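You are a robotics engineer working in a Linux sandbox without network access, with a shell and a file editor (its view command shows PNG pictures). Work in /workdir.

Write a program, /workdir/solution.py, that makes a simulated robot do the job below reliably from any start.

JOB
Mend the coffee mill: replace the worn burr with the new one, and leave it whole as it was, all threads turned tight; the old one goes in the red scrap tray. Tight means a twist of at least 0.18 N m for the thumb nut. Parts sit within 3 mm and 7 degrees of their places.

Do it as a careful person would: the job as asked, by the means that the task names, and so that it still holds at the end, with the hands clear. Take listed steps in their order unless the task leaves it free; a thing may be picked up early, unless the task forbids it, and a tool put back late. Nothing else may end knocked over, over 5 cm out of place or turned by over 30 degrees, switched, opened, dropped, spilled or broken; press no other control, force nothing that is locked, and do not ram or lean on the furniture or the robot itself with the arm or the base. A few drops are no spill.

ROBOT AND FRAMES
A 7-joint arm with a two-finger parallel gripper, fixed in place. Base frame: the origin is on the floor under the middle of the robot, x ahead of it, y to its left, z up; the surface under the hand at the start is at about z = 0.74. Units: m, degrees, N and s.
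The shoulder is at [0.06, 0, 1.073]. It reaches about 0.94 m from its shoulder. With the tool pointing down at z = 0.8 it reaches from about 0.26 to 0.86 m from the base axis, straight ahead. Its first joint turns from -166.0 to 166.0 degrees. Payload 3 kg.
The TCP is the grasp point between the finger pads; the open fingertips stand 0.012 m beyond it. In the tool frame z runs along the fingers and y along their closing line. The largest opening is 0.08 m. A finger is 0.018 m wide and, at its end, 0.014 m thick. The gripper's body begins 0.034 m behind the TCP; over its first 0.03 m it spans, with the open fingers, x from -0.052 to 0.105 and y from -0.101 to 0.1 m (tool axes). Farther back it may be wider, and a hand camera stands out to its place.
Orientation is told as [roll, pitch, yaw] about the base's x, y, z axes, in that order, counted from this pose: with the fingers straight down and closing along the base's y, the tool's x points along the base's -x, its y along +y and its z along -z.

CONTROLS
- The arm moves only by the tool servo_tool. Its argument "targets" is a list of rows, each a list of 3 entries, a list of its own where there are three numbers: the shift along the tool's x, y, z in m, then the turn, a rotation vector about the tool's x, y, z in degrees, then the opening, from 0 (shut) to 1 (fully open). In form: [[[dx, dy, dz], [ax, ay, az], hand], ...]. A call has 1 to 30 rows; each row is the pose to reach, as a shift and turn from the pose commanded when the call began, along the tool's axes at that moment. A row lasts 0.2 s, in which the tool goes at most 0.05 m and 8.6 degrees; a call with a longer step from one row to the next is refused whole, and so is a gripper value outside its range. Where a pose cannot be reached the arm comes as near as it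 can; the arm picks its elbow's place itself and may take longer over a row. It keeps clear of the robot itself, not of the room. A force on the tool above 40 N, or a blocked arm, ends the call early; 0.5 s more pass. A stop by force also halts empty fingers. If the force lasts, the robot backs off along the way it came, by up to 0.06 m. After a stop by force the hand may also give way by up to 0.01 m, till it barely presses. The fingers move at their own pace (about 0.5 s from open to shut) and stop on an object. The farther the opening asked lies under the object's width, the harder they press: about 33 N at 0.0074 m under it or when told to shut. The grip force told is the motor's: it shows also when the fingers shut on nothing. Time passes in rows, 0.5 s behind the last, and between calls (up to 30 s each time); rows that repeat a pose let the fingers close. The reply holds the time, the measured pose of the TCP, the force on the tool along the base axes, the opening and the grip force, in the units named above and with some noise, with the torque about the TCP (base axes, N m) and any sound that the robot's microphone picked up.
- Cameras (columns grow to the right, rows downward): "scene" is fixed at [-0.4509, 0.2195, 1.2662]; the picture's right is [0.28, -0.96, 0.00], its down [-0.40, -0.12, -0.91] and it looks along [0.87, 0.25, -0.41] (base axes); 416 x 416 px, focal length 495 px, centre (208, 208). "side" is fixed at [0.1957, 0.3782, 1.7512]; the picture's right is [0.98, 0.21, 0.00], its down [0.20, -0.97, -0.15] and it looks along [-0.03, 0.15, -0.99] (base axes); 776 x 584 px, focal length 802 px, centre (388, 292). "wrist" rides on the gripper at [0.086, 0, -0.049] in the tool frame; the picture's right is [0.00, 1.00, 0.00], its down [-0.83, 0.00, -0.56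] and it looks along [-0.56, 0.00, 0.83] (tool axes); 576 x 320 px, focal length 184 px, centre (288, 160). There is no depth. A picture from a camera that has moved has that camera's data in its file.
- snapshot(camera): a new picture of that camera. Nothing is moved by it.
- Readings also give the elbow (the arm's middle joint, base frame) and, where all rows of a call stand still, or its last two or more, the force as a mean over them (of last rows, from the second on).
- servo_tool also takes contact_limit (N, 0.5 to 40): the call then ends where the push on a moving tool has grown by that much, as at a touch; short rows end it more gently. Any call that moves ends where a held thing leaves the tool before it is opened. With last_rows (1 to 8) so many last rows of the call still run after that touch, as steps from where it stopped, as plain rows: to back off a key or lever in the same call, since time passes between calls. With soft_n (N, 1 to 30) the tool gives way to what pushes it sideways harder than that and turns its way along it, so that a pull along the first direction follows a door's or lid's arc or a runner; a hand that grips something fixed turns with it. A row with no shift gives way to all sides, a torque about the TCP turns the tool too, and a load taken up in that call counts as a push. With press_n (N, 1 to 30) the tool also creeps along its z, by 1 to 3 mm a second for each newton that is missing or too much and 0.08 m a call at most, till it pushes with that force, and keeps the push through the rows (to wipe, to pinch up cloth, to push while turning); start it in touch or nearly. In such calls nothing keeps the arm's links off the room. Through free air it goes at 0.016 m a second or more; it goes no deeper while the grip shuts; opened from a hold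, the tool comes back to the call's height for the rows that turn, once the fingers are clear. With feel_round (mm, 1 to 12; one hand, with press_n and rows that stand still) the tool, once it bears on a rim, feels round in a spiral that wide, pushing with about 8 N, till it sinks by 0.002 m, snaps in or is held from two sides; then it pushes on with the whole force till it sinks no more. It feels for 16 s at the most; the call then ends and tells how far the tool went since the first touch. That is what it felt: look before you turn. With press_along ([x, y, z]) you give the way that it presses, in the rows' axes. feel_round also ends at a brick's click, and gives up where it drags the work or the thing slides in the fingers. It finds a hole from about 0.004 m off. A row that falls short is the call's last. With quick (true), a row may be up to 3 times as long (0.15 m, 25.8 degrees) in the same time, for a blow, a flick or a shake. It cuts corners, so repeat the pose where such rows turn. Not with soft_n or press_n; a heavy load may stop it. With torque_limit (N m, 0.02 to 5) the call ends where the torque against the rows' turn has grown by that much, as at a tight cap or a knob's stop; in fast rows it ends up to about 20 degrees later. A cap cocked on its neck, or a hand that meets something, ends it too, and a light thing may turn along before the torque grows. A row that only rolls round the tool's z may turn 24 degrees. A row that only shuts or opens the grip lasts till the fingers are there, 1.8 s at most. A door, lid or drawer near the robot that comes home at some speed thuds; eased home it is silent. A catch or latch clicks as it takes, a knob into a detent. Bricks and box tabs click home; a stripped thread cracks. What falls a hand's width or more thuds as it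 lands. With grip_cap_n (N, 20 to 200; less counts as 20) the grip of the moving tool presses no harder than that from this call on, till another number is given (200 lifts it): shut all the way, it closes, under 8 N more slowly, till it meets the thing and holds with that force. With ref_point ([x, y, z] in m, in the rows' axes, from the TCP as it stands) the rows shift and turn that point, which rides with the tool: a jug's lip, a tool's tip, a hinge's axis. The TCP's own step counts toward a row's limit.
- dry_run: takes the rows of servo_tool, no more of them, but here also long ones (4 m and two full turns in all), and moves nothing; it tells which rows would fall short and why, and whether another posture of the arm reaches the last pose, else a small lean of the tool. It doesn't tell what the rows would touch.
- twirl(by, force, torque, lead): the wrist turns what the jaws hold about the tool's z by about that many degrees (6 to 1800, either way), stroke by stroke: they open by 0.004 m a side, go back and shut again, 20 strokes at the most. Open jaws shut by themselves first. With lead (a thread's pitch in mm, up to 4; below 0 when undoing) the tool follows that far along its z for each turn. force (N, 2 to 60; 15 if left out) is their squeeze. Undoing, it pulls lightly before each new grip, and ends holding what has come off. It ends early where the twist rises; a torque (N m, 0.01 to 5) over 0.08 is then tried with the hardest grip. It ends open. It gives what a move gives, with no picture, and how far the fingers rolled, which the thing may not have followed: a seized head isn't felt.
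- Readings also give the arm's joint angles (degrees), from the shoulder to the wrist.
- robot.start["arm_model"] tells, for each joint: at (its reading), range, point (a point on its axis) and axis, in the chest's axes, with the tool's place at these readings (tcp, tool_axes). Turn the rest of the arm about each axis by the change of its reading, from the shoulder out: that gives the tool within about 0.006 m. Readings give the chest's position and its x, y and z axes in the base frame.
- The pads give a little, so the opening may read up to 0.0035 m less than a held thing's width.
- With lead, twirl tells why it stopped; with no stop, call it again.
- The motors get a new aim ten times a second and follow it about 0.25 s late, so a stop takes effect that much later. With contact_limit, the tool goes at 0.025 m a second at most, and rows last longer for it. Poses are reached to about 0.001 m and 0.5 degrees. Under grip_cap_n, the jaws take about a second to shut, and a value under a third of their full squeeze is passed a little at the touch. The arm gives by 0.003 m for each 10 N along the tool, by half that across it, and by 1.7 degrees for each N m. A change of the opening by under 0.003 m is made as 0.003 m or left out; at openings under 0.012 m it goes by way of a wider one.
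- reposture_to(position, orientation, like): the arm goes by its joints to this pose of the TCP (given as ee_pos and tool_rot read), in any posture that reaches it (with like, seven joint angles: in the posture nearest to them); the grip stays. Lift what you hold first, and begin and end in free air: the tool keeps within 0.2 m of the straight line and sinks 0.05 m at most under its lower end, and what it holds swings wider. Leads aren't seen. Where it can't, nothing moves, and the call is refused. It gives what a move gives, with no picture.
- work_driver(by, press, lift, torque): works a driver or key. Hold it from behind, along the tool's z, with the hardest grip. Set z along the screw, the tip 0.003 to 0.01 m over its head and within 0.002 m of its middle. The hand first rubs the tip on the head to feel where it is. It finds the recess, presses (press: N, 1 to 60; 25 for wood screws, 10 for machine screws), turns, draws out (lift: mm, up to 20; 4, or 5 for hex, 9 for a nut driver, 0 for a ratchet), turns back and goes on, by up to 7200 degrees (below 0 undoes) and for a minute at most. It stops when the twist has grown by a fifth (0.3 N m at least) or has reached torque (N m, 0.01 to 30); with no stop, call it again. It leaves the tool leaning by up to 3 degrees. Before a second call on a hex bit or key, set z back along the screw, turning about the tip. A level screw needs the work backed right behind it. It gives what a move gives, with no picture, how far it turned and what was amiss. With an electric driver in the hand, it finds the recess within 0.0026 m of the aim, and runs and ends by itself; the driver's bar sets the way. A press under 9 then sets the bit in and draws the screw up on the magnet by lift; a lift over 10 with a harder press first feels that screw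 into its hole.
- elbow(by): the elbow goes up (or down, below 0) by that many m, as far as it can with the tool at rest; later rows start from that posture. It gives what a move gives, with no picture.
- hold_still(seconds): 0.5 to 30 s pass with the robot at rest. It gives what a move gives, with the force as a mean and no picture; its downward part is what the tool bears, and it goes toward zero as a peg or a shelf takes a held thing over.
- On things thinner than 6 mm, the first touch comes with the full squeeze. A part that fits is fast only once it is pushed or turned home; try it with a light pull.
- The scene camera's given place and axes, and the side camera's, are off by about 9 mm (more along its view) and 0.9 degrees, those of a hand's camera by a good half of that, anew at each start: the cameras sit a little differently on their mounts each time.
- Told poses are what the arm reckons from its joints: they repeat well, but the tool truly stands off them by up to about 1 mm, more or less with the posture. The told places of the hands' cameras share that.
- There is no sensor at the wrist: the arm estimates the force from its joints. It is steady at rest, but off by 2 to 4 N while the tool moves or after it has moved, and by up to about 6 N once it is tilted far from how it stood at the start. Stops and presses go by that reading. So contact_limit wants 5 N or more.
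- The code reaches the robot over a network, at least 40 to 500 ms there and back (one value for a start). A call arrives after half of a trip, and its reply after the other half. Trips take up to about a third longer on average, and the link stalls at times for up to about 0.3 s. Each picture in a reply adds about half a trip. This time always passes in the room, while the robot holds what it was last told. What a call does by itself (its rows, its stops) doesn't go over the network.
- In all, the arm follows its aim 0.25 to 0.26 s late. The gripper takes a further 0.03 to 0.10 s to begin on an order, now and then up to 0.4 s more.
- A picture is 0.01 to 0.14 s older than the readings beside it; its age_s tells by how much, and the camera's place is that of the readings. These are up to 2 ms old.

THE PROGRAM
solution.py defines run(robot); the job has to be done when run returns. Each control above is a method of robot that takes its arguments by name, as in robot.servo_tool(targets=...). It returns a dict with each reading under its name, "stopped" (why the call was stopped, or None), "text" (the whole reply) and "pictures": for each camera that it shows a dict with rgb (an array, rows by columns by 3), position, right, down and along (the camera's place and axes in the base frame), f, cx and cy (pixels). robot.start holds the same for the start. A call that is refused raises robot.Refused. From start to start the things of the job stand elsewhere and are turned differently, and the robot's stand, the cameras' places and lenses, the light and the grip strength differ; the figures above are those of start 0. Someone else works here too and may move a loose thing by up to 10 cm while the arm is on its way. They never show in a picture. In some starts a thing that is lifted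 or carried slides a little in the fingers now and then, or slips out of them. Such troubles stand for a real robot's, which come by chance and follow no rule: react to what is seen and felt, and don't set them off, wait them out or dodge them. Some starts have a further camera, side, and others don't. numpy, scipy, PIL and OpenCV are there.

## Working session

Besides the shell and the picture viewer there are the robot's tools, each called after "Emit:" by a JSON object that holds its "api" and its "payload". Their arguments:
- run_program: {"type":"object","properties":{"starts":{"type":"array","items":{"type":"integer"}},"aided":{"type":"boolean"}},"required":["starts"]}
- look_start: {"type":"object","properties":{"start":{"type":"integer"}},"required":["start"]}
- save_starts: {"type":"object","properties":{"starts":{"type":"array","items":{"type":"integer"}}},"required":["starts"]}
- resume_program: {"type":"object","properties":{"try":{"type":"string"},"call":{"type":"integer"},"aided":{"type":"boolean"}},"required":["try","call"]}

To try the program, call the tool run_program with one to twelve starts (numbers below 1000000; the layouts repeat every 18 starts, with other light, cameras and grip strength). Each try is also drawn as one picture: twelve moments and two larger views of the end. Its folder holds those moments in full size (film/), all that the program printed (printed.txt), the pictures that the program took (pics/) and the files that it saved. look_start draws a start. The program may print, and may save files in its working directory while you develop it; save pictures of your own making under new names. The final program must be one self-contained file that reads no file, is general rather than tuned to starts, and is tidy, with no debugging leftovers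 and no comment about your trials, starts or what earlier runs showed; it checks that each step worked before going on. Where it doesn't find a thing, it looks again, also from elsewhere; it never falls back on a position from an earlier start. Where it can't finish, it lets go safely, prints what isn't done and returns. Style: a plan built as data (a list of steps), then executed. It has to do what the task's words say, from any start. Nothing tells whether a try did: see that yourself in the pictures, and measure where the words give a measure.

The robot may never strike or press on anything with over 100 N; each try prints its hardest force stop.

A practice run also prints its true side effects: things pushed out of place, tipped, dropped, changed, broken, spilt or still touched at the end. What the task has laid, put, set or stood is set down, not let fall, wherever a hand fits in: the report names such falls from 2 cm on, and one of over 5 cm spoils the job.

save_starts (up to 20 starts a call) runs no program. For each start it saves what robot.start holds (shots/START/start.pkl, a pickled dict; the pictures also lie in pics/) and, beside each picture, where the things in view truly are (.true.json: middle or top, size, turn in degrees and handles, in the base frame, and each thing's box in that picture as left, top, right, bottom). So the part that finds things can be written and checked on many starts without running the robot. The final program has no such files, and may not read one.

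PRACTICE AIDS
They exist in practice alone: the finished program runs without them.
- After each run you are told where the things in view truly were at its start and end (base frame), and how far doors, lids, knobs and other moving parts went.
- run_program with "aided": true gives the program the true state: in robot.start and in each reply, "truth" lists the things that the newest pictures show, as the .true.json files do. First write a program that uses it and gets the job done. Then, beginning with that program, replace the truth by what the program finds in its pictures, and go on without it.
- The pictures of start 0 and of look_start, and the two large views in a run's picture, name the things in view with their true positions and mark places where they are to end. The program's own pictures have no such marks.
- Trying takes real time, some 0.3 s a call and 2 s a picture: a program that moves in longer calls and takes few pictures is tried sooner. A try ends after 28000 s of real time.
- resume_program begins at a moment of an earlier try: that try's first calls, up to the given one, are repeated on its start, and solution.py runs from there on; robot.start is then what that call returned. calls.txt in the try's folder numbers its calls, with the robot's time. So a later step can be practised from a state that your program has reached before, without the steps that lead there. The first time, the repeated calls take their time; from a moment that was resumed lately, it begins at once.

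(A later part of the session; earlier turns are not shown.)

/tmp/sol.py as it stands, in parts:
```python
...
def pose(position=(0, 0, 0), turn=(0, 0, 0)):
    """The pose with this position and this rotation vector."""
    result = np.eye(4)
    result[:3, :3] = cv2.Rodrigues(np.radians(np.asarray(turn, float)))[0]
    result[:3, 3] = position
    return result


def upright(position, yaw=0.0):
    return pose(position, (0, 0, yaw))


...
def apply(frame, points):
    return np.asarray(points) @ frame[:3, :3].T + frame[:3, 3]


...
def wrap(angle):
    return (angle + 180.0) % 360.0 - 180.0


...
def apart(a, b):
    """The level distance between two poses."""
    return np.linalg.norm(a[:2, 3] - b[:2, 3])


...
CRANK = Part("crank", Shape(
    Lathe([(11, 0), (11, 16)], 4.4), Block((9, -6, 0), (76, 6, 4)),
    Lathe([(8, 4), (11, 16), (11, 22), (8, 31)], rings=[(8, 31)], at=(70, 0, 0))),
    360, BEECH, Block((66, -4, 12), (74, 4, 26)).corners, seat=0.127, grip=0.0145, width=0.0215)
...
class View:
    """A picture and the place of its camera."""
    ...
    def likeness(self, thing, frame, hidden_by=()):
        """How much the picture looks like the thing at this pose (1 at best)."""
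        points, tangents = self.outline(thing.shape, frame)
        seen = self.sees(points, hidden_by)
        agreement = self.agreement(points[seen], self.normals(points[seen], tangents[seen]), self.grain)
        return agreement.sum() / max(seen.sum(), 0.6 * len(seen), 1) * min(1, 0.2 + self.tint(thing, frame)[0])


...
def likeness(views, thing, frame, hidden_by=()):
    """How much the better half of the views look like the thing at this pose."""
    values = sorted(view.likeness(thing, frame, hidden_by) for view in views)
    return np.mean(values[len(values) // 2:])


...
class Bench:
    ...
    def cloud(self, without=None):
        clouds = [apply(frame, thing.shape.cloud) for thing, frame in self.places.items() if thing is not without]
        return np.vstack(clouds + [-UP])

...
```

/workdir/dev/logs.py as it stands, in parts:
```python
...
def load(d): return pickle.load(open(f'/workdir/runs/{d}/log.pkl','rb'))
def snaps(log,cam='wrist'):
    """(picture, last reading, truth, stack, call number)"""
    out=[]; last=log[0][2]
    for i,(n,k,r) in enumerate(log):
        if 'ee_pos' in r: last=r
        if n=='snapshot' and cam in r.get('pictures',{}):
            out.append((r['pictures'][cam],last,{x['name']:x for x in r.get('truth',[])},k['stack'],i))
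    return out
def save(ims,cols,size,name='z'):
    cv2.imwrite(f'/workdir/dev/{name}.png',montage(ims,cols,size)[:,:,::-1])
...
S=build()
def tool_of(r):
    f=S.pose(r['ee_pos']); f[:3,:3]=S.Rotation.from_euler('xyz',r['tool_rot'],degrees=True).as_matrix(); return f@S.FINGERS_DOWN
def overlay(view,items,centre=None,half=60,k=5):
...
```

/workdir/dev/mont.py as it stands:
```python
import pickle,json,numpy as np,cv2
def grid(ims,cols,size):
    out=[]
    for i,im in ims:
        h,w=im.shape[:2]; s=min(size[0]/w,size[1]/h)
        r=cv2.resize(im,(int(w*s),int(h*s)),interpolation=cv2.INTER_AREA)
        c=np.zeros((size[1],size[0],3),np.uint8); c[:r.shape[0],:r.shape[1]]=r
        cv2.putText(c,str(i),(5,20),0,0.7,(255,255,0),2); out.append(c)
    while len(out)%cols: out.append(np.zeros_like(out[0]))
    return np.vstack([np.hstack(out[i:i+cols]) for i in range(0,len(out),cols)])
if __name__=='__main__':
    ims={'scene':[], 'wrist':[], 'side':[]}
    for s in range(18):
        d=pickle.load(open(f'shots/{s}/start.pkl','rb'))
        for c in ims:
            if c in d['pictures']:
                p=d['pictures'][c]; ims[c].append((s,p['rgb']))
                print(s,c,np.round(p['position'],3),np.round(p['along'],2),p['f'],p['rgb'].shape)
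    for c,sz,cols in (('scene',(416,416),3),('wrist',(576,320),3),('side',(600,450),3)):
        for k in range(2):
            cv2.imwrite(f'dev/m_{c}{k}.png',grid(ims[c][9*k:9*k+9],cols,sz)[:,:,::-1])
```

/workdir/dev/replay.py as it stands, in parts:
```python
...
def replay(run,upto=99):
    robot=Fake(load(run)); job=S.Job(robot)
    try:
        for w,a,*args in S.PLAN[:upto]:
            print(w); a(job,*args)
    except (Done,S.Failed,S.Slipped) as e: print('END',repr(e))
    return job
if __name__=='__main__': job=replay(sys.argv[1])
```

View /workdir/start0/pics/000_side.png

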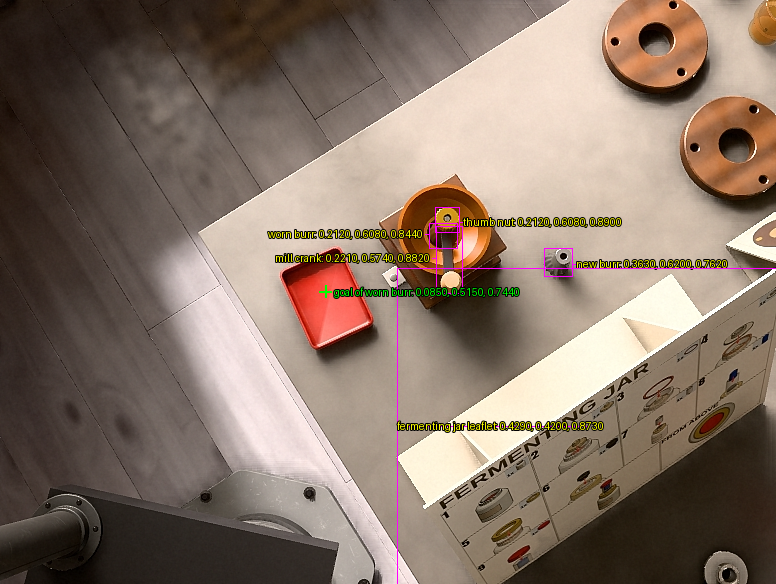

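```bash
cd /workdir/dev && cat t14.py t15.py; python -c "
from logs import *
log=load('011_start16')
print(len(log))
sn=snaps(log)
for p,last,tr,st,i in sn:
    if 'measure_hold' in st:
        print(i,st[1:4],list(tr)); 
print(sn[30][2])
print(log[200][2]['text'])
print(log[200][2].keys())
"
```

```text
from logs import *
for run in sys.argv[1:]:
    log=load(run); print('\n',run); last=None
    for i,(name,k,r) in enumerate(log):
        st=k.get('stack',[])
        if ('tighten' in st or 'run_down' in st) and 'turn_nut' in st:
            T={x['name']:x for x in r['truth']}
            print(f"[{i} hand {r['tool_rot'][2]:.0f} T {r['ft_torque'][2]:.2f} nut {T['thumb nut']['yaw']:.0f} cr {T['mill crank']['yaw']:.0f} b {T['new burr']['yaw']:.0f} g{r['gripper_force']:.0f}]",end=' ')
from logs import *
log=load('011_start14')
for i,(name,k,r) in list(enumerate(log))[-8:]:
    print(i,name,k['stack'][:3],r.get('clock'),r.get('ee_pos'),r.get('grip_width'),r.get('stopped'),r.get('text','')[-200:] if name!='snapshot' else [x for x in r['truth'] if x['name']=='thumb nut'])
sn=snaps(log)
save([(i,np.asarray(s[0]['rgb'])) for i,s in enumerate(sn[-2:])],2,(1000,556))
404
94 ['measure_hold', 'take_up', 'unscrew'] ['new burr', 'mill crank', 'thumb nut', 'worn burr', 'scrap', 'red scrap tray', 'fermenting jar leaflet', 'tower ring']
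98 ['measure_hold', 'park', 'run'] ['new burr', 'mill crank', 'thumb nut', 'worn burr', 'scrap', 'tower ring', 'red scrap tray', 'drip funnel', 'amber coffee chamber', 'fermenting jar leaflet', 'small carafe']
111 ['measure_hold', 'take_up', 'take'] ['new burr', 'mill crank', 'thumb nut', 'worn burr', 'scrap', 'red scrap tray', 'fermenting jar leaflet', 'tower ring']
115 ['measure_hold', 'park', 'run'] ['new burr', 'mill crank', 'thumb nut', 'worn burr', 'scrap', 'red scrap tray', 'fermenting jar leaflet']
128 ['measure_hold', 'take_up', 'take'] ['new burr', 'mill crank', 'thumb nut', 'worn burr', 'scrap', 'red scrap tray', 'fermenting jar leaflet']
131 ['measure_hold', 'scrap', 'run'] ['new burr', 'mill crank', 'thumb nut', 'worn burr', 'scrap', 'red scrap tray', 'fermenting jar leaflet']
145 ['measure_hold', 'take_up', 'take'] ['new burr', 'mill crank', 'thumb nut', 'worn burr', 'scrap', 'red scrap tray', 'fermenting jar leaflet', 'tower ring']
149 ['measure_hold', 'put_on', 'run'] ['new burr', 'mill crank', 'thumb nut', 'worn burr', 'scrap', 'red scrap tray', 'fermenting jar leaflet']
153 ['measure_hold', 'put_on', 'run'] ['new burr', 'mill crank', 'thumb nut', 'worn burr', 'scrap', 'red scrap tray', 'fermenting jar leaflet', 'tower ring']
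164 ['measure_hold', 'take_up', 'take'] ['new burr', 'mill crank', 'thumb nut', 'worn burr', 'scrap', 'red scrap tray', 'fermenting jar leaflet']
167 ['measure_hold', 'put_on', 'run'] ['new burr', 'mill crank', 'thumb nut', 'worn burr', 'scrap', 'red scrap tray', 'fermenting jar leaflet', 'tower ring']
171 ['measure_hold', 'put_on', 'run'] ['new burr', 'mill crank', 'thumb nut', 'worn burr', 'scrap', 'red scrap tray', 'fermenting jar leaflet', 'tower ring']
174 ['measure_hold', 'put_on', 'run'] ['new burr', 'mill crank', 'thumb nut', 'worn burr', 'scrap', 'red scrap tray', 'fermenting jar leaflet', 'tower ring']
178 ['measure_hold', 'put_on', 'run'] ['new burr', 'mill crank', 'thumb nut', 'worn burr', 'scrap', 'red scrap tray', 'fermenting jar leaflet', 'tower ring']
189 ['measure_hold', 'take_up', 'take'] ['new burr', 'mill crank', 'thumb nut', 'worn burr', 'scrap', 'tower ring', 'red scrap tray', 'drip funnel', 'amber coffee chamber', 'fermenting jar leaflet', 'small carafe']
192 ['measure_hold', 'put_on', 'run'] ['new burr', 'mill crank', 'thumb nut', 'worn burr', 'scrap', 'red scrap tray', 'fermenting jar leaflet', 'tower ring']
196 ['measure_hold', 'put_on', 'run'] ['new burr', 'mill crank', 'thumb nut', 'worn burr', 'scrap', 'red scrap tray', 'fermenting jar leaflet', 'tower ring']
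{'new burr': {'name': 'new burr', 'centre': [0.452, 0.636, 0.844], 'size': [0.033, 0.033, 0.045], 'yaw': 11.0, 'tilt': 0, 'foot_top_z': [0.822, 0.867]}, 'mill crank': {'name': 'mill crank', 'centre': [0.469, 0.483, 0.755], 'size': [0.092, 0.022, 0.031], 'yaw': 135.0, 'tilt': 0, 'foot_top_z': [0.74, 0.771]}, 'thumb nut': {'name': 'thumb nut', 'centre': [0.283, 0.688, 0.747], 'size': [0.026, 0.026, 0.015], 'yaw': -93.0, 'tilt': 0, 'foot_top_z': [0.74, 0.755]}, 'worn burr': {'name': 'worn burr', 'centre': [0.577, 0.584, 0.769], 'size': [0.033, 0.033, 0.045], 'yaw': 40.0, 'tilt': 5, 'foot_top_z': [0.745, 0.793]}, 'scrap': {'name': 'scrap', 'top': [0.566, 0.592, 0.748], 'size': [0.104, 0.079], 'yaw': 39.0}, 'red scrap tray': {'name': 'red scrap tray', 'centre': [0.566, 0.591, 0.754], 'size': [0.11, 0.085, 0.02], 'yaw': 39.0, 'tilt': 5, 'foot_top_z': [0.74, 0.768]}, 'fermenting jar leaflet': {'name': 'fermenting jar leaflet', 'centre': [0.641, 0.853, 0.873], 'size': [0.42, 0.193, 0.265], 'yaw': 135.0, 'tilt': 0, 'foot_top_z': [0.74, 1.005]}}
clock: 357.7
ee_pos: [0.4542, 0.6371, 0.9649]
tool_rot: [0.1, 0.3, -156.9]
ft_force: [0.7, -0.4, -0.1]
ft_torque: [-0.01, 0.01, -0.03]
grip_width: 0.0395
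gripper_force: 0.1
joint angles: [56.6, 42.9, 2.4, 70.6, -2.1, 66.4, -143.9]
elbow: [0.209, 0.232, 1.248]
chest position: [0.0, -0.0001, 1.0729]
chest axes: [[1.0, 0.0, 0.0], [0.0, 1.0, 0.0], [0.0, 0.0, 1.0]]
dict_keys(['stopped', 'text', 'clock', 'ee_pos', 'tool_rot', 'ft_force', 'ft_torque', 'grip_width', 'gripper_force', 'joint angles', 'elbow', 'chest position', 'chest axes', 'truth', 'pictures'])
```

```bash
cd /workdir && cat runs/011_start3/printed.txt | cut -c1-260; cat runs/011_start14/printed.txt | cut -c1-260 | tail -20; tail -8 runs/011_start14/calls.txt | cut -c1-300
```

```text
look over the mill and its table 0.0
  spot mill [(0.7, 0.5648, -0.5289), (0.33, 0.5522, -0.5165)]
  mill [ 0.5665 -0.5235  0.7397] 0.7574624229719036
  spot leaflet stand [(0.85, 0.7803, -0.7118), (0.48, 0.8408, -0.6515)]
  spot scrap tray [(0.8, 0.4089, -0.5159), (0.4, 0.4232, -0.5317)]
  spot new burr [(0.5, 0.5535, -0.6839), (0.22, 0.514, -0.5672)]
unscrew the thumb nut 38.0
  rise thumb nut -0.44 0.76
  rise thumb nut -0.0 0.71
  rise thumb nut 0.67 0.71
  rise thumb nut 1.4 0.78
  rise thumb nut 2.2 0.77
  rise thumb nut 3.11 0.74
  rise thumb nut 3.58 0.76
  rise thumb nut 4.26 0.76
  rise thumb nut 4.98 0.77
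  rise thumb nut 5.99 0.77
  rise thumb nut 6.57 0.75
  hold thumb nut [0.62 0.63] [-0.1 -0.1 -0.5] [ 0.  -2.7  0. ]
lay the thumb nut aside 174.0
  place thumb nut 0.0 0 [ 0.675 -0.379  0.754]
  hold thumb nut [0.79 0.74] [ 0.2 -0.1  0.5] [ 0.1  2.7 -0. ]
  short -0.8
lay the crank aside 189.5
  grasp crank 0.0035 0 0
  rise crank -0.0 0.64
  hold crank [0.7  0.71] [-0.5 -0.1  0.2] [ 0.   4.2 -1. ]
  place crank 0.0099 0 [ 0.55  -0.345  0.754]
  hold crank [0.73 0.73] [ 0.5 -0.2 -0.2] [ 0.1 -0.  -0.2]
  short -0.1
stand the worn burr in the scrap tray 219.2
  grasp worn burr 0.02 0 0
  rise worn burr -0.8 0.47
  hold worn burr [0.7  0.68] [-0.3 -0.1 -0. ] [ 0.2 -0.5 -0. ]
  place worn burr 0.0 0 [ 0.409 -0.515  0.787]
  hold worn burr [0.67 0.67] [-0.2  0.4  1.3] [-0.4  2.4  0. ]
  spot scrap tray [(0.79, 0.409, -0.5204), (0.51, 0.3932, -0.5026)]
  short -0.7
put the new burr on 247.8
  grasp new burr 0.0343 60 20
  spot new burr [(0.62, 0.555, -0.6844), (0.19, 0.6642, -0.6742)]
  hold new burr [0.57 0.57] [ 0.  -0.3 -0.5] [ 0.3 -1.   0. ]
  place new burr 0.0175 0 [ 0.566 -0.523  0.867]
  hold new burr [0.58 0.19] [ 0.5 -0.  -0.1] [ 0.   0.5 -0. ]
  short 15.5
  felt 0.5
  hold new burr [0.27 0.34] [-1.8 -0.1  4.9] [ 0.1  9.  -0. ]
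  place new burr 0.0155 0 [ 0.56  -0.521  0.871]
  hold new burr [0.27 0.45] [-3.5  0.  -1.2] [-0.3 -7.3  0. ]
  short 45.8
  felt -4.8
  hold new burr [0.45 0.41] [ 3.6 -0.1 -2.6] [ 0.2 -0.7  0. ]
put the crank on 312.9
  grasp crank 0.0 0 0
  spot crank [(0.74, 0.5511, -0.3454), (0.39, 0.5557, -0.3373)]
  hold crank [0.71 0.7 ] [-1.7 -0.2  1.6] [0.2 2.9 0.1]
  place crank 0.0022 0 [ 0.566 -0.521  0.883]
  hold crank [0.73 0.74] [-0.9  0.2  0. ] [-0.2 -1.4  1.3]
  short 18.9
  felt -1.6
  hold crank [0.53 0.33] [ 0.9 -0.1 -0.6] [-0.   1.8  0. ]
put the thumb nut on 354.6
  grasp thumb nut 0.0 0 0
  spot thumb nut [(0.83, 0.6752, -0.3795), (0.24, 0.6834, -0.3798)]
  hold thumb nut [0.8  0.71] [ 0.2 -0.3  0.3] [ 0.1  0.7 -0. ]
  place thumb nut 0.0 0 [ 0.566 -0.524  0.905]
  hold thumb nut [0.74 0.72] [-0.4 -0.2  0.4] [ 0.1 -0.4  0. ]
  short 2.1
  felt -0.5
  hold thumb nut [0.62 0.6 ] [ 0.1 -0.1 -0.7] [ 0.2 -0.7  0. ]
run the thumb nut down 397.1
  rise thumb nut 7.96 0.75
   tw -0.12 2.1
  rise thumb nut 7.0 0.75
   tw -0.07 0.3
  rise thumb nut 6.33 0.73
   tw -0.02 1.8
  rise thumb nut 5.77 0.76
   tw -0.08 2.2
  rise thumb nut 5.12 0.76
   tw 0.03 1.4
  rise thumb nut 4.26 0.7
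   tw -0.08 0.8
  rise thumb nut 3.83 0.76
   tw -0.13 0.4
  rise thumb nut 2.88 0.71
   tw -0.08 1.7
  rise thumb nut 2.35 0.77
   tw -0.09 1.7
  rise thumb nut 1.68 0.75
   tw -0.09 1.5
  rise thumb nut 1.24 0.71
   tw -0.16 1.9
  rise thumb nut 0.36 0.75
   tw -0.05 0.2
tighten the thumb nut 523.7
  rise thumb nut 0.33 0.74
   t -0.07   t 0.03   t 0.39   T 0.18   t 0.23   T 0.08   t 0.32   T 0.11   t 0.43   T 0.19   t 0.34   T 0.09   t 0.17   t 0.0   t 0.09   t 0.05   t 0.23   T 0.07   t 0.4   T 0.19   t 0.21   T 0.07   t 0.35   T 0.12   t 0.32   T 0.03   t 0.13   t 0.22   T -0.0
   t 0.26   T 0.11   t 0.36   T 0.22   t 0.3   T 0.06   t 0.18   t 0.01   t 0.31   T 0.22   t 0.6   T 0.35  idle -0.14 0.03
inspect the mill 784.6
real 1465 s, cpu 71 s
  spot leaflet stand [(0.85, 0.641, 0.7781), (0.5, 0.5836, 0.8362)]
  spot scrap tray [(0.79, 0.5805, 0.466), (0.45, 0.5662, 0.4558)]
  spot new burr [(0.57, 0.2992, 0.5242), (0.26, 0.6641, 0.6427)]
unscrew the thumb nut 37.0
  rise thumb nut -0.04 0.6
  rise thumb nut 0.45 0.64
  rise thumb nut 1.44 0.61
  rise thumb nut 2.02 0.63
  rise thumb nut 2.68 0.64
  rise thumb nut 3.37 0.61
  rise thumb nut 3.92 0.68
  rise thumb nut 4.65 0.66
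  rise thumb nut 5.43 0.68
  rise thumb nut 6.11 0.69
  rise thumb nut 6.8 0.67
  hold thumb nut [0.63 0.62] [-0.5  0.1 -0.2] [-0.1 -2.4 -0. ]
lay the thumb nut aside 168.2
  place thumb nut 0.0 0 [0.309 0.673 0.755]
Stopped: Slipped() the held thing left the tool; the commanded pose is now the measured one
real 311 s, cpu 33 s
91 162.7 s servo_tool
92 165.5 s servo_tool
93 166.9 s servo_tool
94 168.2 s servo_tool
95 168.3 s snapshot
96 172.9 s reposture_to
97 175.3 s reposture_to
98 175.4 s snapshot
```

```bash
cd /workdir/dev && cat > t16.py <<'EOF'
from logs import *
N={'thumb nut':S.NUT,'mill crank':S.CRANK,'new burr':S.NEW_BURR,'worn burr':S.WORN_BURR}
for run in sys.argv[1:]:
    log=load(run); print('\n',run); last=None
    for i,(name,k,r) in enumerate(log):
        if 'ee_pos' not in r or 'truth' not in r: continue
        st=k.get('stack',[])
        if r['gripper_force']<10 or r['grip_width']<0.004 or 'turn_nut' in st or 'tighten' in st or 'run_down' in st or ('unscrew' in st and 'take_up' not in st): continue
        T=tool_of(r)
        best=min((x for x in r['truth'] if x['name'] in N),key=lambda x:np.linalg.norm(np.array(x['centre'])-T[:3,3]-(0,0,-0.01)))
        d=(np.array(best['centre'])-T[:3,3])@T[:3,:3]
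        print(i,name[:5],[s for s in st if s not in('_note','rows','line','run','call')][:2],best['name'],np.round(d*1e3,1),'tilt',best['tilt'],'yaw',round(S.wrap(best['yaw']-r['tool_rot'][2])),'w',r['grip_width'],'F',r['ft_force'],(r['stopped'] or '')[:30])
EOF
python t16.py 011_start16 011_start3 011_start14 | cut -c1-190
```

```text
 011_start16
93 servo ['take_up', 'unscrew'] thumb nut [ 1.3 -0.3  6.1] tilt 1 yaw 158 w 0.025 F [0.2, -0.5, -1.3] 
95 repos ['swing', 'go'] thumb nut [ 0.7 -0.6  5.5] tilt 1 yaw 158 w 0.025 F [-0.4, 0.5, -0.8] 
96 repos ['swing', 'go'] thumb nut [1.  0.2 5.9] tilt 1 yaw 162 w 0.0248 F [1.3, 0.0, -1.9] 
97 repos ['swing', 'go'] thumb nut [ 1.  -0.3  5.6] tilt 1 yaw 162 w 0.0248 F [1.0, 0.8, -0.3] 
99 servo ['lower', 'park'] thumb nut [1.  0.  5.7] tilt 1 yaw 162 w 0.0248 F [0.2, -0.6, 0.7] 
100 servo ['lower', 'park'] thumb nut [1.1 0.6 5.7] tilt 0 yaw 162 w 0.0248 F [0.9, -0.9, 1.8] stopped in row 7: the force on
109 servo ['set_fingers', 'grip'] worn burr [ 1.4  0.1 36.7] tilt 0 yaw -60 w 0.0214 F [1.2, 0.3, 0.4] 
110 servo ['take_up', 'take'] mill crank [-34.1   0.5  -0.5] tilt 2 yaw 0 w 0.0214 F [0.6, -1.5, -2.2] 
112 repos ['swing', 'go'] mill crank [-34.   -0.2  -0.5] tilt 2 yaw 0 w 0.0214 F [1.1, 0.0, -1.8] 
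113 repos ['swing', 'go'] mill crank [-34.8   0.1  -1.8] tilt 2 yaw 0 w 0.0214 F [0.5, 1.4, -2.1] 
114 repos ['swing', 'go'] mill crank [-34.3   0.3  -0.9] tilt 2 yaw 0 w 0.0214 F [0.7, -0.4, -0.1] 
116 servo ['lower', 'park'] mill crank [-34.7   0.5  -1.3] tilt 0 yaw 0 w 0.0214 F [0.3, -0.3, 0.5] 
117 servo ['lower', 'park'] mill crank [-33.8   0.   -1.6] tilt 0 yaw 0 w 0.0214 F [-0.7, -0.6, 5.1] 
126 servo ['set_fingers', 'grip'] worn burr [ 1.1  0.2 19.3] tilt 0 yaw -90 w 0.0195 F [-0.2, 0.7, 0.7] 
127 servo ['take_up', 'take'] worn burr [ 1.1  0.5 19. ] tilt 0 yaw -90 w 0.0195 F [0.4, -1.0, -3.0] 
129 repos ['swing', 'go'] worn burr [ 0.8  0.3 19.1] tilt 2 yaw -90 w 0.0195 F [-0.4, 0.2, -1.6] 
130 repos ['swing', 'go'] worn burr [ 0.3  0.4 18.7] tilt 2 yaw -90 w 0.0195 F [0.0, -0.5, -2.0] 
132 servo ['lower', 'scrap'] worn burr [ 0.1  0.2 19.2] tilt 3 yaw -90 w 0.0195 F [0.2, -0.7, -1.0] 
133 servo ['lower', 'scrap'] worn burr [ 0.1  0.5 18.8] tilt 3 yaw -90 w 0.0195 F [1.2, -1.3, 0.6] stopped in row 13: the force o
143 servo ['set_fingers', 'grip'] new burr [ 8.7 -0.1 22.2] tilt 0 yaw -153 w 0.0193 F [1.4, 0.4, 0.3] 
144 servo ['take_up', 'take'] new burr [ 8.5 -0.3 21.9] tilt 0 yaw -153 w 0.0193 F [0.7, -0.4, -3.6] 
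146 repos ['swing', 'go'] new burr [ 8.3  0.  21.8] tilt 0 yaw -153 w 0.0193 F [0.3, 1.0, -3.9] 
147 repos ['swing', 'go'] new burr [ 8.3  0.1 21.4] tilt 1 yaw -153 w 0.0193 F [0.4, -1.0, -1.1] 
148 repos ['swing', 'go'] new burr [ 8.1 -0.2 22.2] tilt 1 yaw -153 w 0.0193 F [-0.3, -1.0, -0.5] 
150 servo ['lower', 'put_on'] new burr [ 8.2  0.2 22.3] tilt 1 yaw -153 w 0.0193 F [-0.4, -1.3, -1.7] 
151 servo ['lower', 'put_on'] new burr [ 8.4 -0.1 22.1] tilt 1 yaw -153 w 0.0193 F [-0.8, -2.0, -2.6] stopped in row 5: the force on
152 servo ['put_on', '<module>'] new burr [ 7.1  0.1 21.9] tilt 0 yaw -154 w 0.0193 F [-0.5, 0.0, -1.6] stopped in row 10: it sank and
162 servo ['set_fingers', 'grip'] mill crank [-35.3   0.7  -1.5] tilt 0 yaw 2 w 0.0214 F [0.7, -0.5, 1.1] 
163 servo ['take_up', 'take'] mill crank [-35.5   0.6  -1.5] tilt 0 yaw 2 w 0.0214 F [1.0, 0.0, -2.9] 
165 repos ['swing', 'go'] mill crank [-35.6   1.3  -1.4] tilt 0 yaw 2 w 0.0214 F [0.3, 0.7, -2.1] 
166 repos ['swing', 'go'] mill crank [-35.2   0.9  -0.6] tilt 3 yaw 2 w 0.0214 F [-0.2, -1.1, -0.6] 
168 servo ['lower', 'put_on'] mill crank [-34.9   0.8  -0.7] tilt 0 yaw 1 w 0.0214 F [0.7, 0.5, -1.6] 
169 servo ['lower', 'put_on'] mill crank [-35.1   1.1  -0.6] tilt 0 yaw 1 w 0.0214 F [1.0, -0.6, 0.3] stopped in row 6: the force on
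170 servo ['put_on', '<module>'] new burr [ 0.4 -0.7 37.4] tilt 0 yaw -3 w 0.0214 F [0.4, -1.6, 1.2] stopped in row 10: it sank and
172 servo ['put_on', '<module>'] mill crank [-34.7   1.1  -1.3] tilt 0 yaw 1 w 0.0214 F [-1.3, 0.0, -1.2] 
173 servo ['go', 'carry'] mill crank [-34.9   0.4  -0.8] tilt 1 yaw 1 w 0.0214 F [0.8, -0.2, -0.4] 
175 servo ['lower', 'put_on'] mill crank [-34.8   1.   -1.4] tilt 1 yaw 1 w 0.0214 F [-0.1, -1.8, -0.7] 
176 servo ['lower', 'put_on'] mill crank [-35.3   1.1  -0.7] tilt 1 yaw 1 w 0.0214 F [2.9, 1.2, -0.8] stopped in row 6: the force on
177 servo ['put_on', '<module>'] new burr [ 0.7 -0.9 37.4] tilt 0 yaw -3 w 0.0214 F [0.7, 0.3, 0.2] stopped in row 10: it sank and
187 servo ['set_fingers', 'grip'] thumb nut [0.9 0.1 6.3] tilt 0 yaw 147 w 0.0252 F [0.1, -1.5, 0.1] 
188 servo ['take_up', 'take'] thumb nut [0.2 0.3 6.6] tilt 0 yaw 147 w 0.0252 F [0.3, 0.2, -2.1] 
190 repos ['swing', 'go'] thumb nut [0.4 0.3 7.3] tilt 0 yaw 147 w 0.0252 F [-0.6, -0.7, -1.0] 
191 repos ['swing', 'go'] thumb nut [0.5 0.7 6.8] tilt 2 yaw 133 w 0.0246 F [-0.4, -0.1, -1.5] 
193 servo ['lower', 'put_on'] thumb nut [1.1 0.1 7.2] tilt 1 yaw 134 w 0.0246 F [0.5, -0.3, -1.1] 
194 servo ['lower', 'put_on'] thumb nut [1.  0.1 7.3] tilt 1 yaw 134 w 0.0246 F [0.1, -0.9, 1.8] stopped in row 5: the force on
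195 servo ['put_on', '<module>'] thumb nut [ 0.1 -0.3  7. ] tilt 0 yaw 134 w 0.0246 F [1.0, -0.6, 1.0] stopped in row 10: it sank and

 011_start3
91 servo ['take_up', 'unscrew'] thumb nut [ 0.2 -0.5  6.5] tilt 1 yaw 174 w 0.025 F [-1.1, 0.5, -0.1] 
93 repos ['swing', 'go'] thumb nut [0.5 0.2 6.1] tilt 1 yaw 174 w 0.025 F [-1.1, -0.4, -0.2] 
94 repos ['swing', 'go'] thumb nut [0.5 0.  5.6] tilt 2 yaw 175 w 0.025 F [-1.1, 0.2, -0.1] 
95 repos ['swing', 'go'] thumb nut [-0.2 -0.5  6.5] tilt 2 yaw 175 w 0.025 F [-1.4, 1.5, 1.0] 
97 servo ['lower', 'park'] thumb nut [0.4 0.3 6.3] tilt 1 yaw 174 w 0.025 F [-1.4, 1.3, 0.5] 
98 servo ['lower', 'park'] thumb nut [0.1 0.2 5.5] tilt 1 yaw 174 w 0.025 F [-1.3, 0.5, 2.1] stopped in row 7: the force on
108 servo ['set_fingers', 'grip'] worn burr [ 0.5  0.1 37.2] tilt 0 yaw -60 w 0.0214 F [-2.1, -0.1, 0.1] 
109 servo ['take_up', 'take'] mill crank [-35.   -0.7   0.3] tilt 4 yaw 0 w 0.0214 F [-1.0, 0.6, -0.9] 
111 repos ['swing', 'go'] mill crank [-35.1  -0.6   0.8] tilt 4 yaw 0 w 0.0214 F [0.1, 0.1, -0.6] 
112 repos ['swing', 'go'] mill crank [-34.5  -0.4   0.9] tilt 1 yaw 0 w 0.0214 F [-0.9, -0.2, 1.5] 
113 repos ['swing', 'go'] mill crank [-34.1  -0.4  -0.2] tilt 1 yaw 0 w 0.0214 F [-0.8, 1.2, 1.0] 
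115 servo ['lower', 'park'] mill crank [-34.1  -0.5   0.9] tilt 1 yaw 0 w 0.0214 F [-0.8, 0.8, 1.1] 
116 servo ['lower', 'park'] mill crank [-34.3  -0.3   0.5] tilt 0 yaw 0 w 0.0214 F [-1.4, 0.1, 1.6] stopped in row 7: the force on
125 servo ['set_fingers', 'grip'] worn burr [ 0.3 -0.3 18.9] tilt 0 yaw 180 w 0.0195 F [-0.9, 1.0, 0.8] 
126 servo ['take_up', 'take'] worn burr [-0.2  0.1 19. ] tilt 0 yaw 180 w 0.0195 F [-1.5, 1.1, -2.3] 
128 repos ['swing', 'go'] worn burr [-0.7  0.  20.7] tilt 1 yaw 173 w 0.0193 F [-0.3, 0.4, -1.0] 
129 repos ['swing', 'go'] worn burr [ 0.  -0.  20.1] tilt 0 yaw 174 w 0.0193 F [-1.4, 0.1, -1.6] 
131 servo ['lower', 'scrap'] worn burr [-0.1  0.2 20.8] tilt 2 yaw 174 w 0.0193 F [-0.7, -0.4, -0.8] 
132 servo ['lower', 'scrap'] worn burr [ 0.1  0.1 20.2] tilt 1 yaw 172 w 0.0193 F [-0.5, 0.7, 0.7] stopped in row 13: the force o
142 servo ['set_fingers', 'grip'] new burr [-8.   0.1 20.5] tilt 1 yaw 143 w 0.0193 F [-0.8, 1.5, 1.0] 
143 servo ['take_up', 'take'] new burr [-8.6 -0.3 20.2] tilt 1 yaw 143 w 0.0193 F [-1.6, -0.3, -1.3] 
145 repos ['swing', 'go'] new burr [-8.9 -0.2 20.9] tilt 1 yaw 143 w 0.0193 F [-0.2, 0.6, -0.9] 
146 repos ['swing', 'go'] new burr [-8.9  0.1 20.7] tilt 1 yaw 143 w 0.0193 F [-0.6, 0.9, -1.4] 
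147 repos ['swing', 'go'] new burr [-8.5 -0.1 20.1] tilt 1 yaw 143 w 0.0193 F [-1.7, 2.1, -2.0] 
149 servo ['lower', 'put_on'] new burr [-7.9  0.2 20.3] tilt 1 yaw 143 w 0.0193 F [-1.2, 1.6, -1.2] 
150 servo ['lower', 'put_on'] new burr [-8.7  0.3 21.1] tilt 0 yaw 143 w 0.0193 F [-1.6, -0.7, -1.7] stopped in row 23: the force o
151 servo ['put_on', '<module>'] new burr [-8.3 -0.  20.2] tilt 0 yaw 143 w 0.0193 F [0.9, -0.6, -0.1] stopped in row 10: it sank and
153 servo ['put_on', '<module>'] new burr [-9.1  0.5 20. ] tilt 0 yaw 143 w 0.0193 F [-0.3, 0.0, -3.1] 
154 repos ['swing', 'go'] new burr [-9.  -0.5 20.6] tilt 0 yaw 143 w 0.0193 F [-1.0, 0.8, -1.9] 
155 repos ['swing', 'go'] new burr [-8.8 -0.2 20.4] tilt 9 yaw 142 w 0.0193 F [-1.6, 0.5, 0.3] 
156 repos ['swing', 'go'] new burr [-8.8 -0.1 20.4] tilt 9 yaw 139 w 0.0191 F [-0.3, 0.6, -0.4] 
158 servo ['lower', 'put_on'] new burr [-9.2 -0.3 20.5] tilt 2 yaw 140 w 0.0191 F [-1.5, -0.2, -1.1] 
159 servo ['lower', 'put_on'] new burr [-9.2 -0.2 20.3] tilt 4 yaw 139 w 0.0191 F [-0.4, -0.9, 0.6] stopped in row 13: the force o
160 servo ['put_on', '<module>'] new burr [-8.6  0.3 21. ] tilt 0 yaw 137 w 0.0191 F [-0.4, 0.7, 1.1] stopped in row 10: it sank and
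170 servo ['set_fingers', 'grip'] mill crank [-34.9   0.7  -1.9] tilt 0 yaw 2 w 0.0214 F [-0.7, 1.4, 0.7] 
171 servo ['take_up', 'take'] mill crank [-34.8   0.7  -1.9] tilt 0 yaw 2 w 0.0214 F [0.5, 0.5, -0.6] 
173 repos ['swing', 'go'] mill crank [-35.    0.7  -1. ] tilt 0 yaw 2 w 0.0214 F [-0.8, -0.4, -0.5] 
174 repos ['swing', 'go'] mill crank [-34.8   0.9  -1.3] tilt 3 yaw 2 w 0.0214 F [-1.3, 1.1, -0.5] 
175 repos ['swing', 'go'] mill crank [-34.8   1.   -2. ] tilt 3 yaw 2 w 0.0214 F [-1.3, 0.1, 0.4] 
177 servo ['lower', 'put_on'] mill crank [-35.5   1.   -1.3] tilt 2 yaw 1 w 0.0214 F [-1.4, 1.5, 0.0] 
178 servo ['lower', 'put_on'] mill crank [-35.4   1.1  -1.5] tilt 2 yaw 1 w 0.0214 F [-0.9, -1.3, -0.3] stopped in row 7: the force on
179 servo ['put_on', '<module>'] new burr [ 0.3  0.5 37. ] tilt 0 yaw -162 w 0.0212 F [-1.4, 0.0, 0.8] stopped in row 10: it sank and
189 servo ['set_fingers', 'grip'] thumb nut [ 0.8 -0.4  6.4] tilt 0 yaw 174 w 0.025 F [-0.7, 0.3, 1.0] 
190 servo ['take_up', 'take'] thumb nut [ 0.7 -0.3  6.5] tilt 0 yaw 174 w 0.025 F [-1.2, 1.2, -0.6] 
192 repos ['swing', 'go'] thumb nut [ 1.  -0.3  6.8] tilt 0 yaw 174 w 0.025 F [-0.2, 1.4, -0.6] 
193 repos ['swing', 'go'] thumb nut [1.  0.4 6.7] tilt 1 yaw 174 w 0.025 F [0.8, 0.1, -0.1] 
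195 servo ['lower', 'put_on'] thumb nut [0.8 0.5 7.3] tilt 1 yaw 174 w 0.025 F [-2.0, 0.9, 0.5] 
196 servo ['lower', 'put_on'] thumb nut [ 0.7 -0.2  7.2] tilt 1 yaw 174 w 0.025 F [-1.4, 1.0, 1.1] stopped in row 5: the force on
197 servo ['put_on', '<module>'] thumb nut [ 0.5 -0.3  6.6] tilt 0 yaw 173 w 0.0248 F [10.9, -11.1, 8.0] 

 011_start14
94 servo ['take_up', 'unscrew'] thumb nut [0.7 0.4 7.5] tilt 0 yaw 157 w 0.0248 F [-0.9, 0.2, -0.1] 
96 repos ['swing', 'go'] thumb nut [ 0.5 -0.   7. ] tilt 0 yaw 157 w 0.0248 F [-0.1, -1.0, -1.0] 
```

```bash
cd /workdir/dev && cat > holds.py <<'EOF'
from logs import *
import os
N={'thumb nut':S.NUT,'mill crank':S.CRANK,'new burr':S.NEW_BURR,'worn burr':S.WORN_BURR}
def true_frame(x):
    part=N[x['name']]; c=np.array(x['centre']); yaw=x['yaw']
    f=S.upright(c,yaw); mid=(part.shape.cloud.min(0)+part.shape.cloud.max(0))/2
    return f@S.pose(-mid)
def mount_of(run):
    fn=f'/workdir/dev/mount_{run}.pkl'
    if not os.path.exists(fn):
        from replay import replay
        job=replay(run,1); pickle.dump((job.mount,job.places[S.MILL]),open(fn,'wb'))
    return pickle.load(open(fn,'rb'))
def cases(run):
    log=load(run); mount,mill=mount_of(run)
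    for p,last,tr,st,i in snaps(log):
        if 'measure_hold' in st:
            T=tool_of(last)
            cand=[x for x in tr.values() if x['name'] in N]
            x=min(cand,key=lambda x:np.linalg.norm(S.apply(true_frame(x),(0,0,N[x['name']].grip))-T[:3,3]))
            yield i,S.View(p,mount,T,last['grip_width']),T,N[x['name']],true_frame(x),x
if __name__=='__main__':
    ims=[]
    for run in sys.argv[1:]:
        for i,v,T,part,f,x in cases(run):
            im=overlay(v,[(part.shape,f)],T[:3,3],60,4); ims.append((f'{i} {v.likeness(part,f):.2f} t{x["tilt"]}',im))
    save(ims,5,(400,400))
EOF
python holds.py 011_start16 | tail -3
```

```text
  spot leaflet stand [(0.74, 0.6405, 0.8521), (0.42, 0.5913, 0.9012)]
  spot scrap tray [(0.75, 0.5686, 0.5939), (0.57, 0.5786, 0.602)]
  spot new burr [(0.56, 0.3834, 0.5546), (0.24, 0.3966, 0.5613)]
```

View /workdir/dev/z.png

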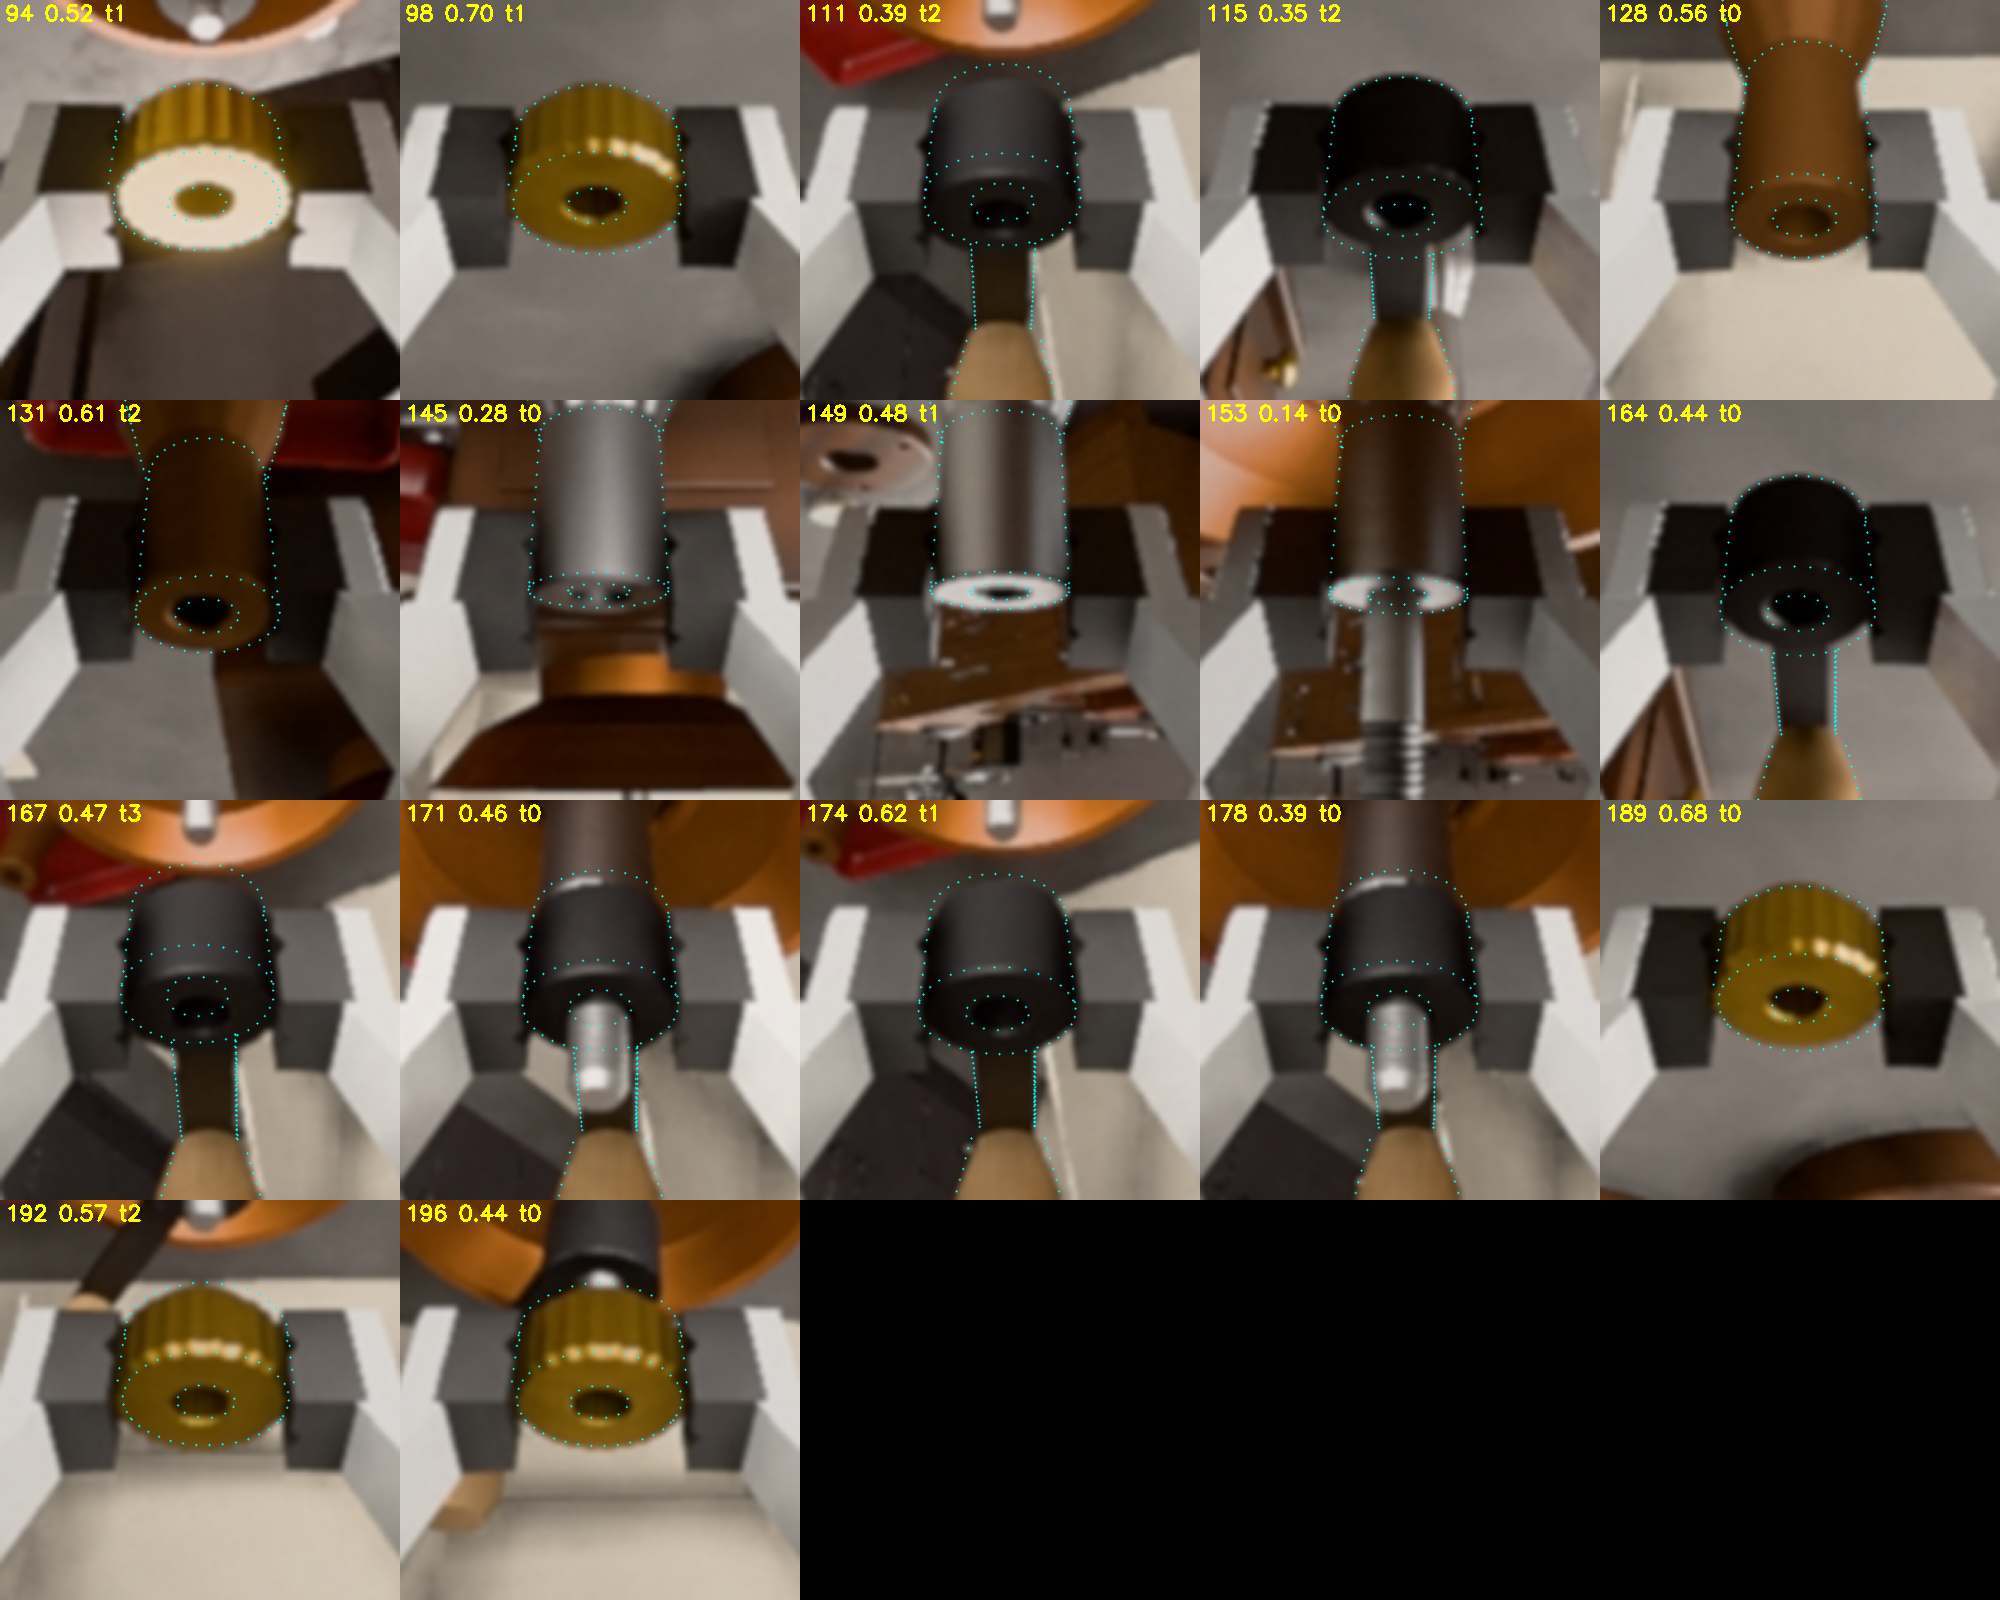

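```bash
cd /workdir/dev && cat > t17.py <<'EOF'
from holds import *
ims=[]
for run in ['011_start3','011_start16']:
    log=load(run); mount,mill=mount_of(run)
    for p,last,tr,st,i in snaps(log):
        if i in ({'011_start3':(105,167,110,176,180),'011_start16':(106,159,164,178,115)}[run]) or (('reach_for' in st) and 'mill crank' in tr and np.linalg.norm(true_frame(tr['mill crank'])[:2,3]-last['ee_pos'][:2])<0.005 and tr['mill crank']['centre'][2]+0.1>last['ee_pos'][2]):
            T=tool_of(last); v=S.View(p,mount,T,last['grip_width']); f=true_frame(tr['mill crank'])
            if S.apart(f,mill)<0.003: f[:2,3]=mill[:2,3]
            ims.append((f'{run} {i}',overlay(v,[(S.CRANK.shape,f)],S.apply(f,(0.03,0,0.012)),55,6)))
save(ims[:12],4,(500,500))
EOF
python t17.py | tail -3
```

```text
  spot leaflet stand [(0.85, 0.7803, -0.7118), (0.48, 0.8408, -0.6515)]
  spot scrap tray [(0.8, 0.4089, -0.5159), (0.4, 0.4232, -0.5317)]
  spot new burr [(0.5, 0.5535, -0.6839), (0.22, 0.514, -0.5672)]
```

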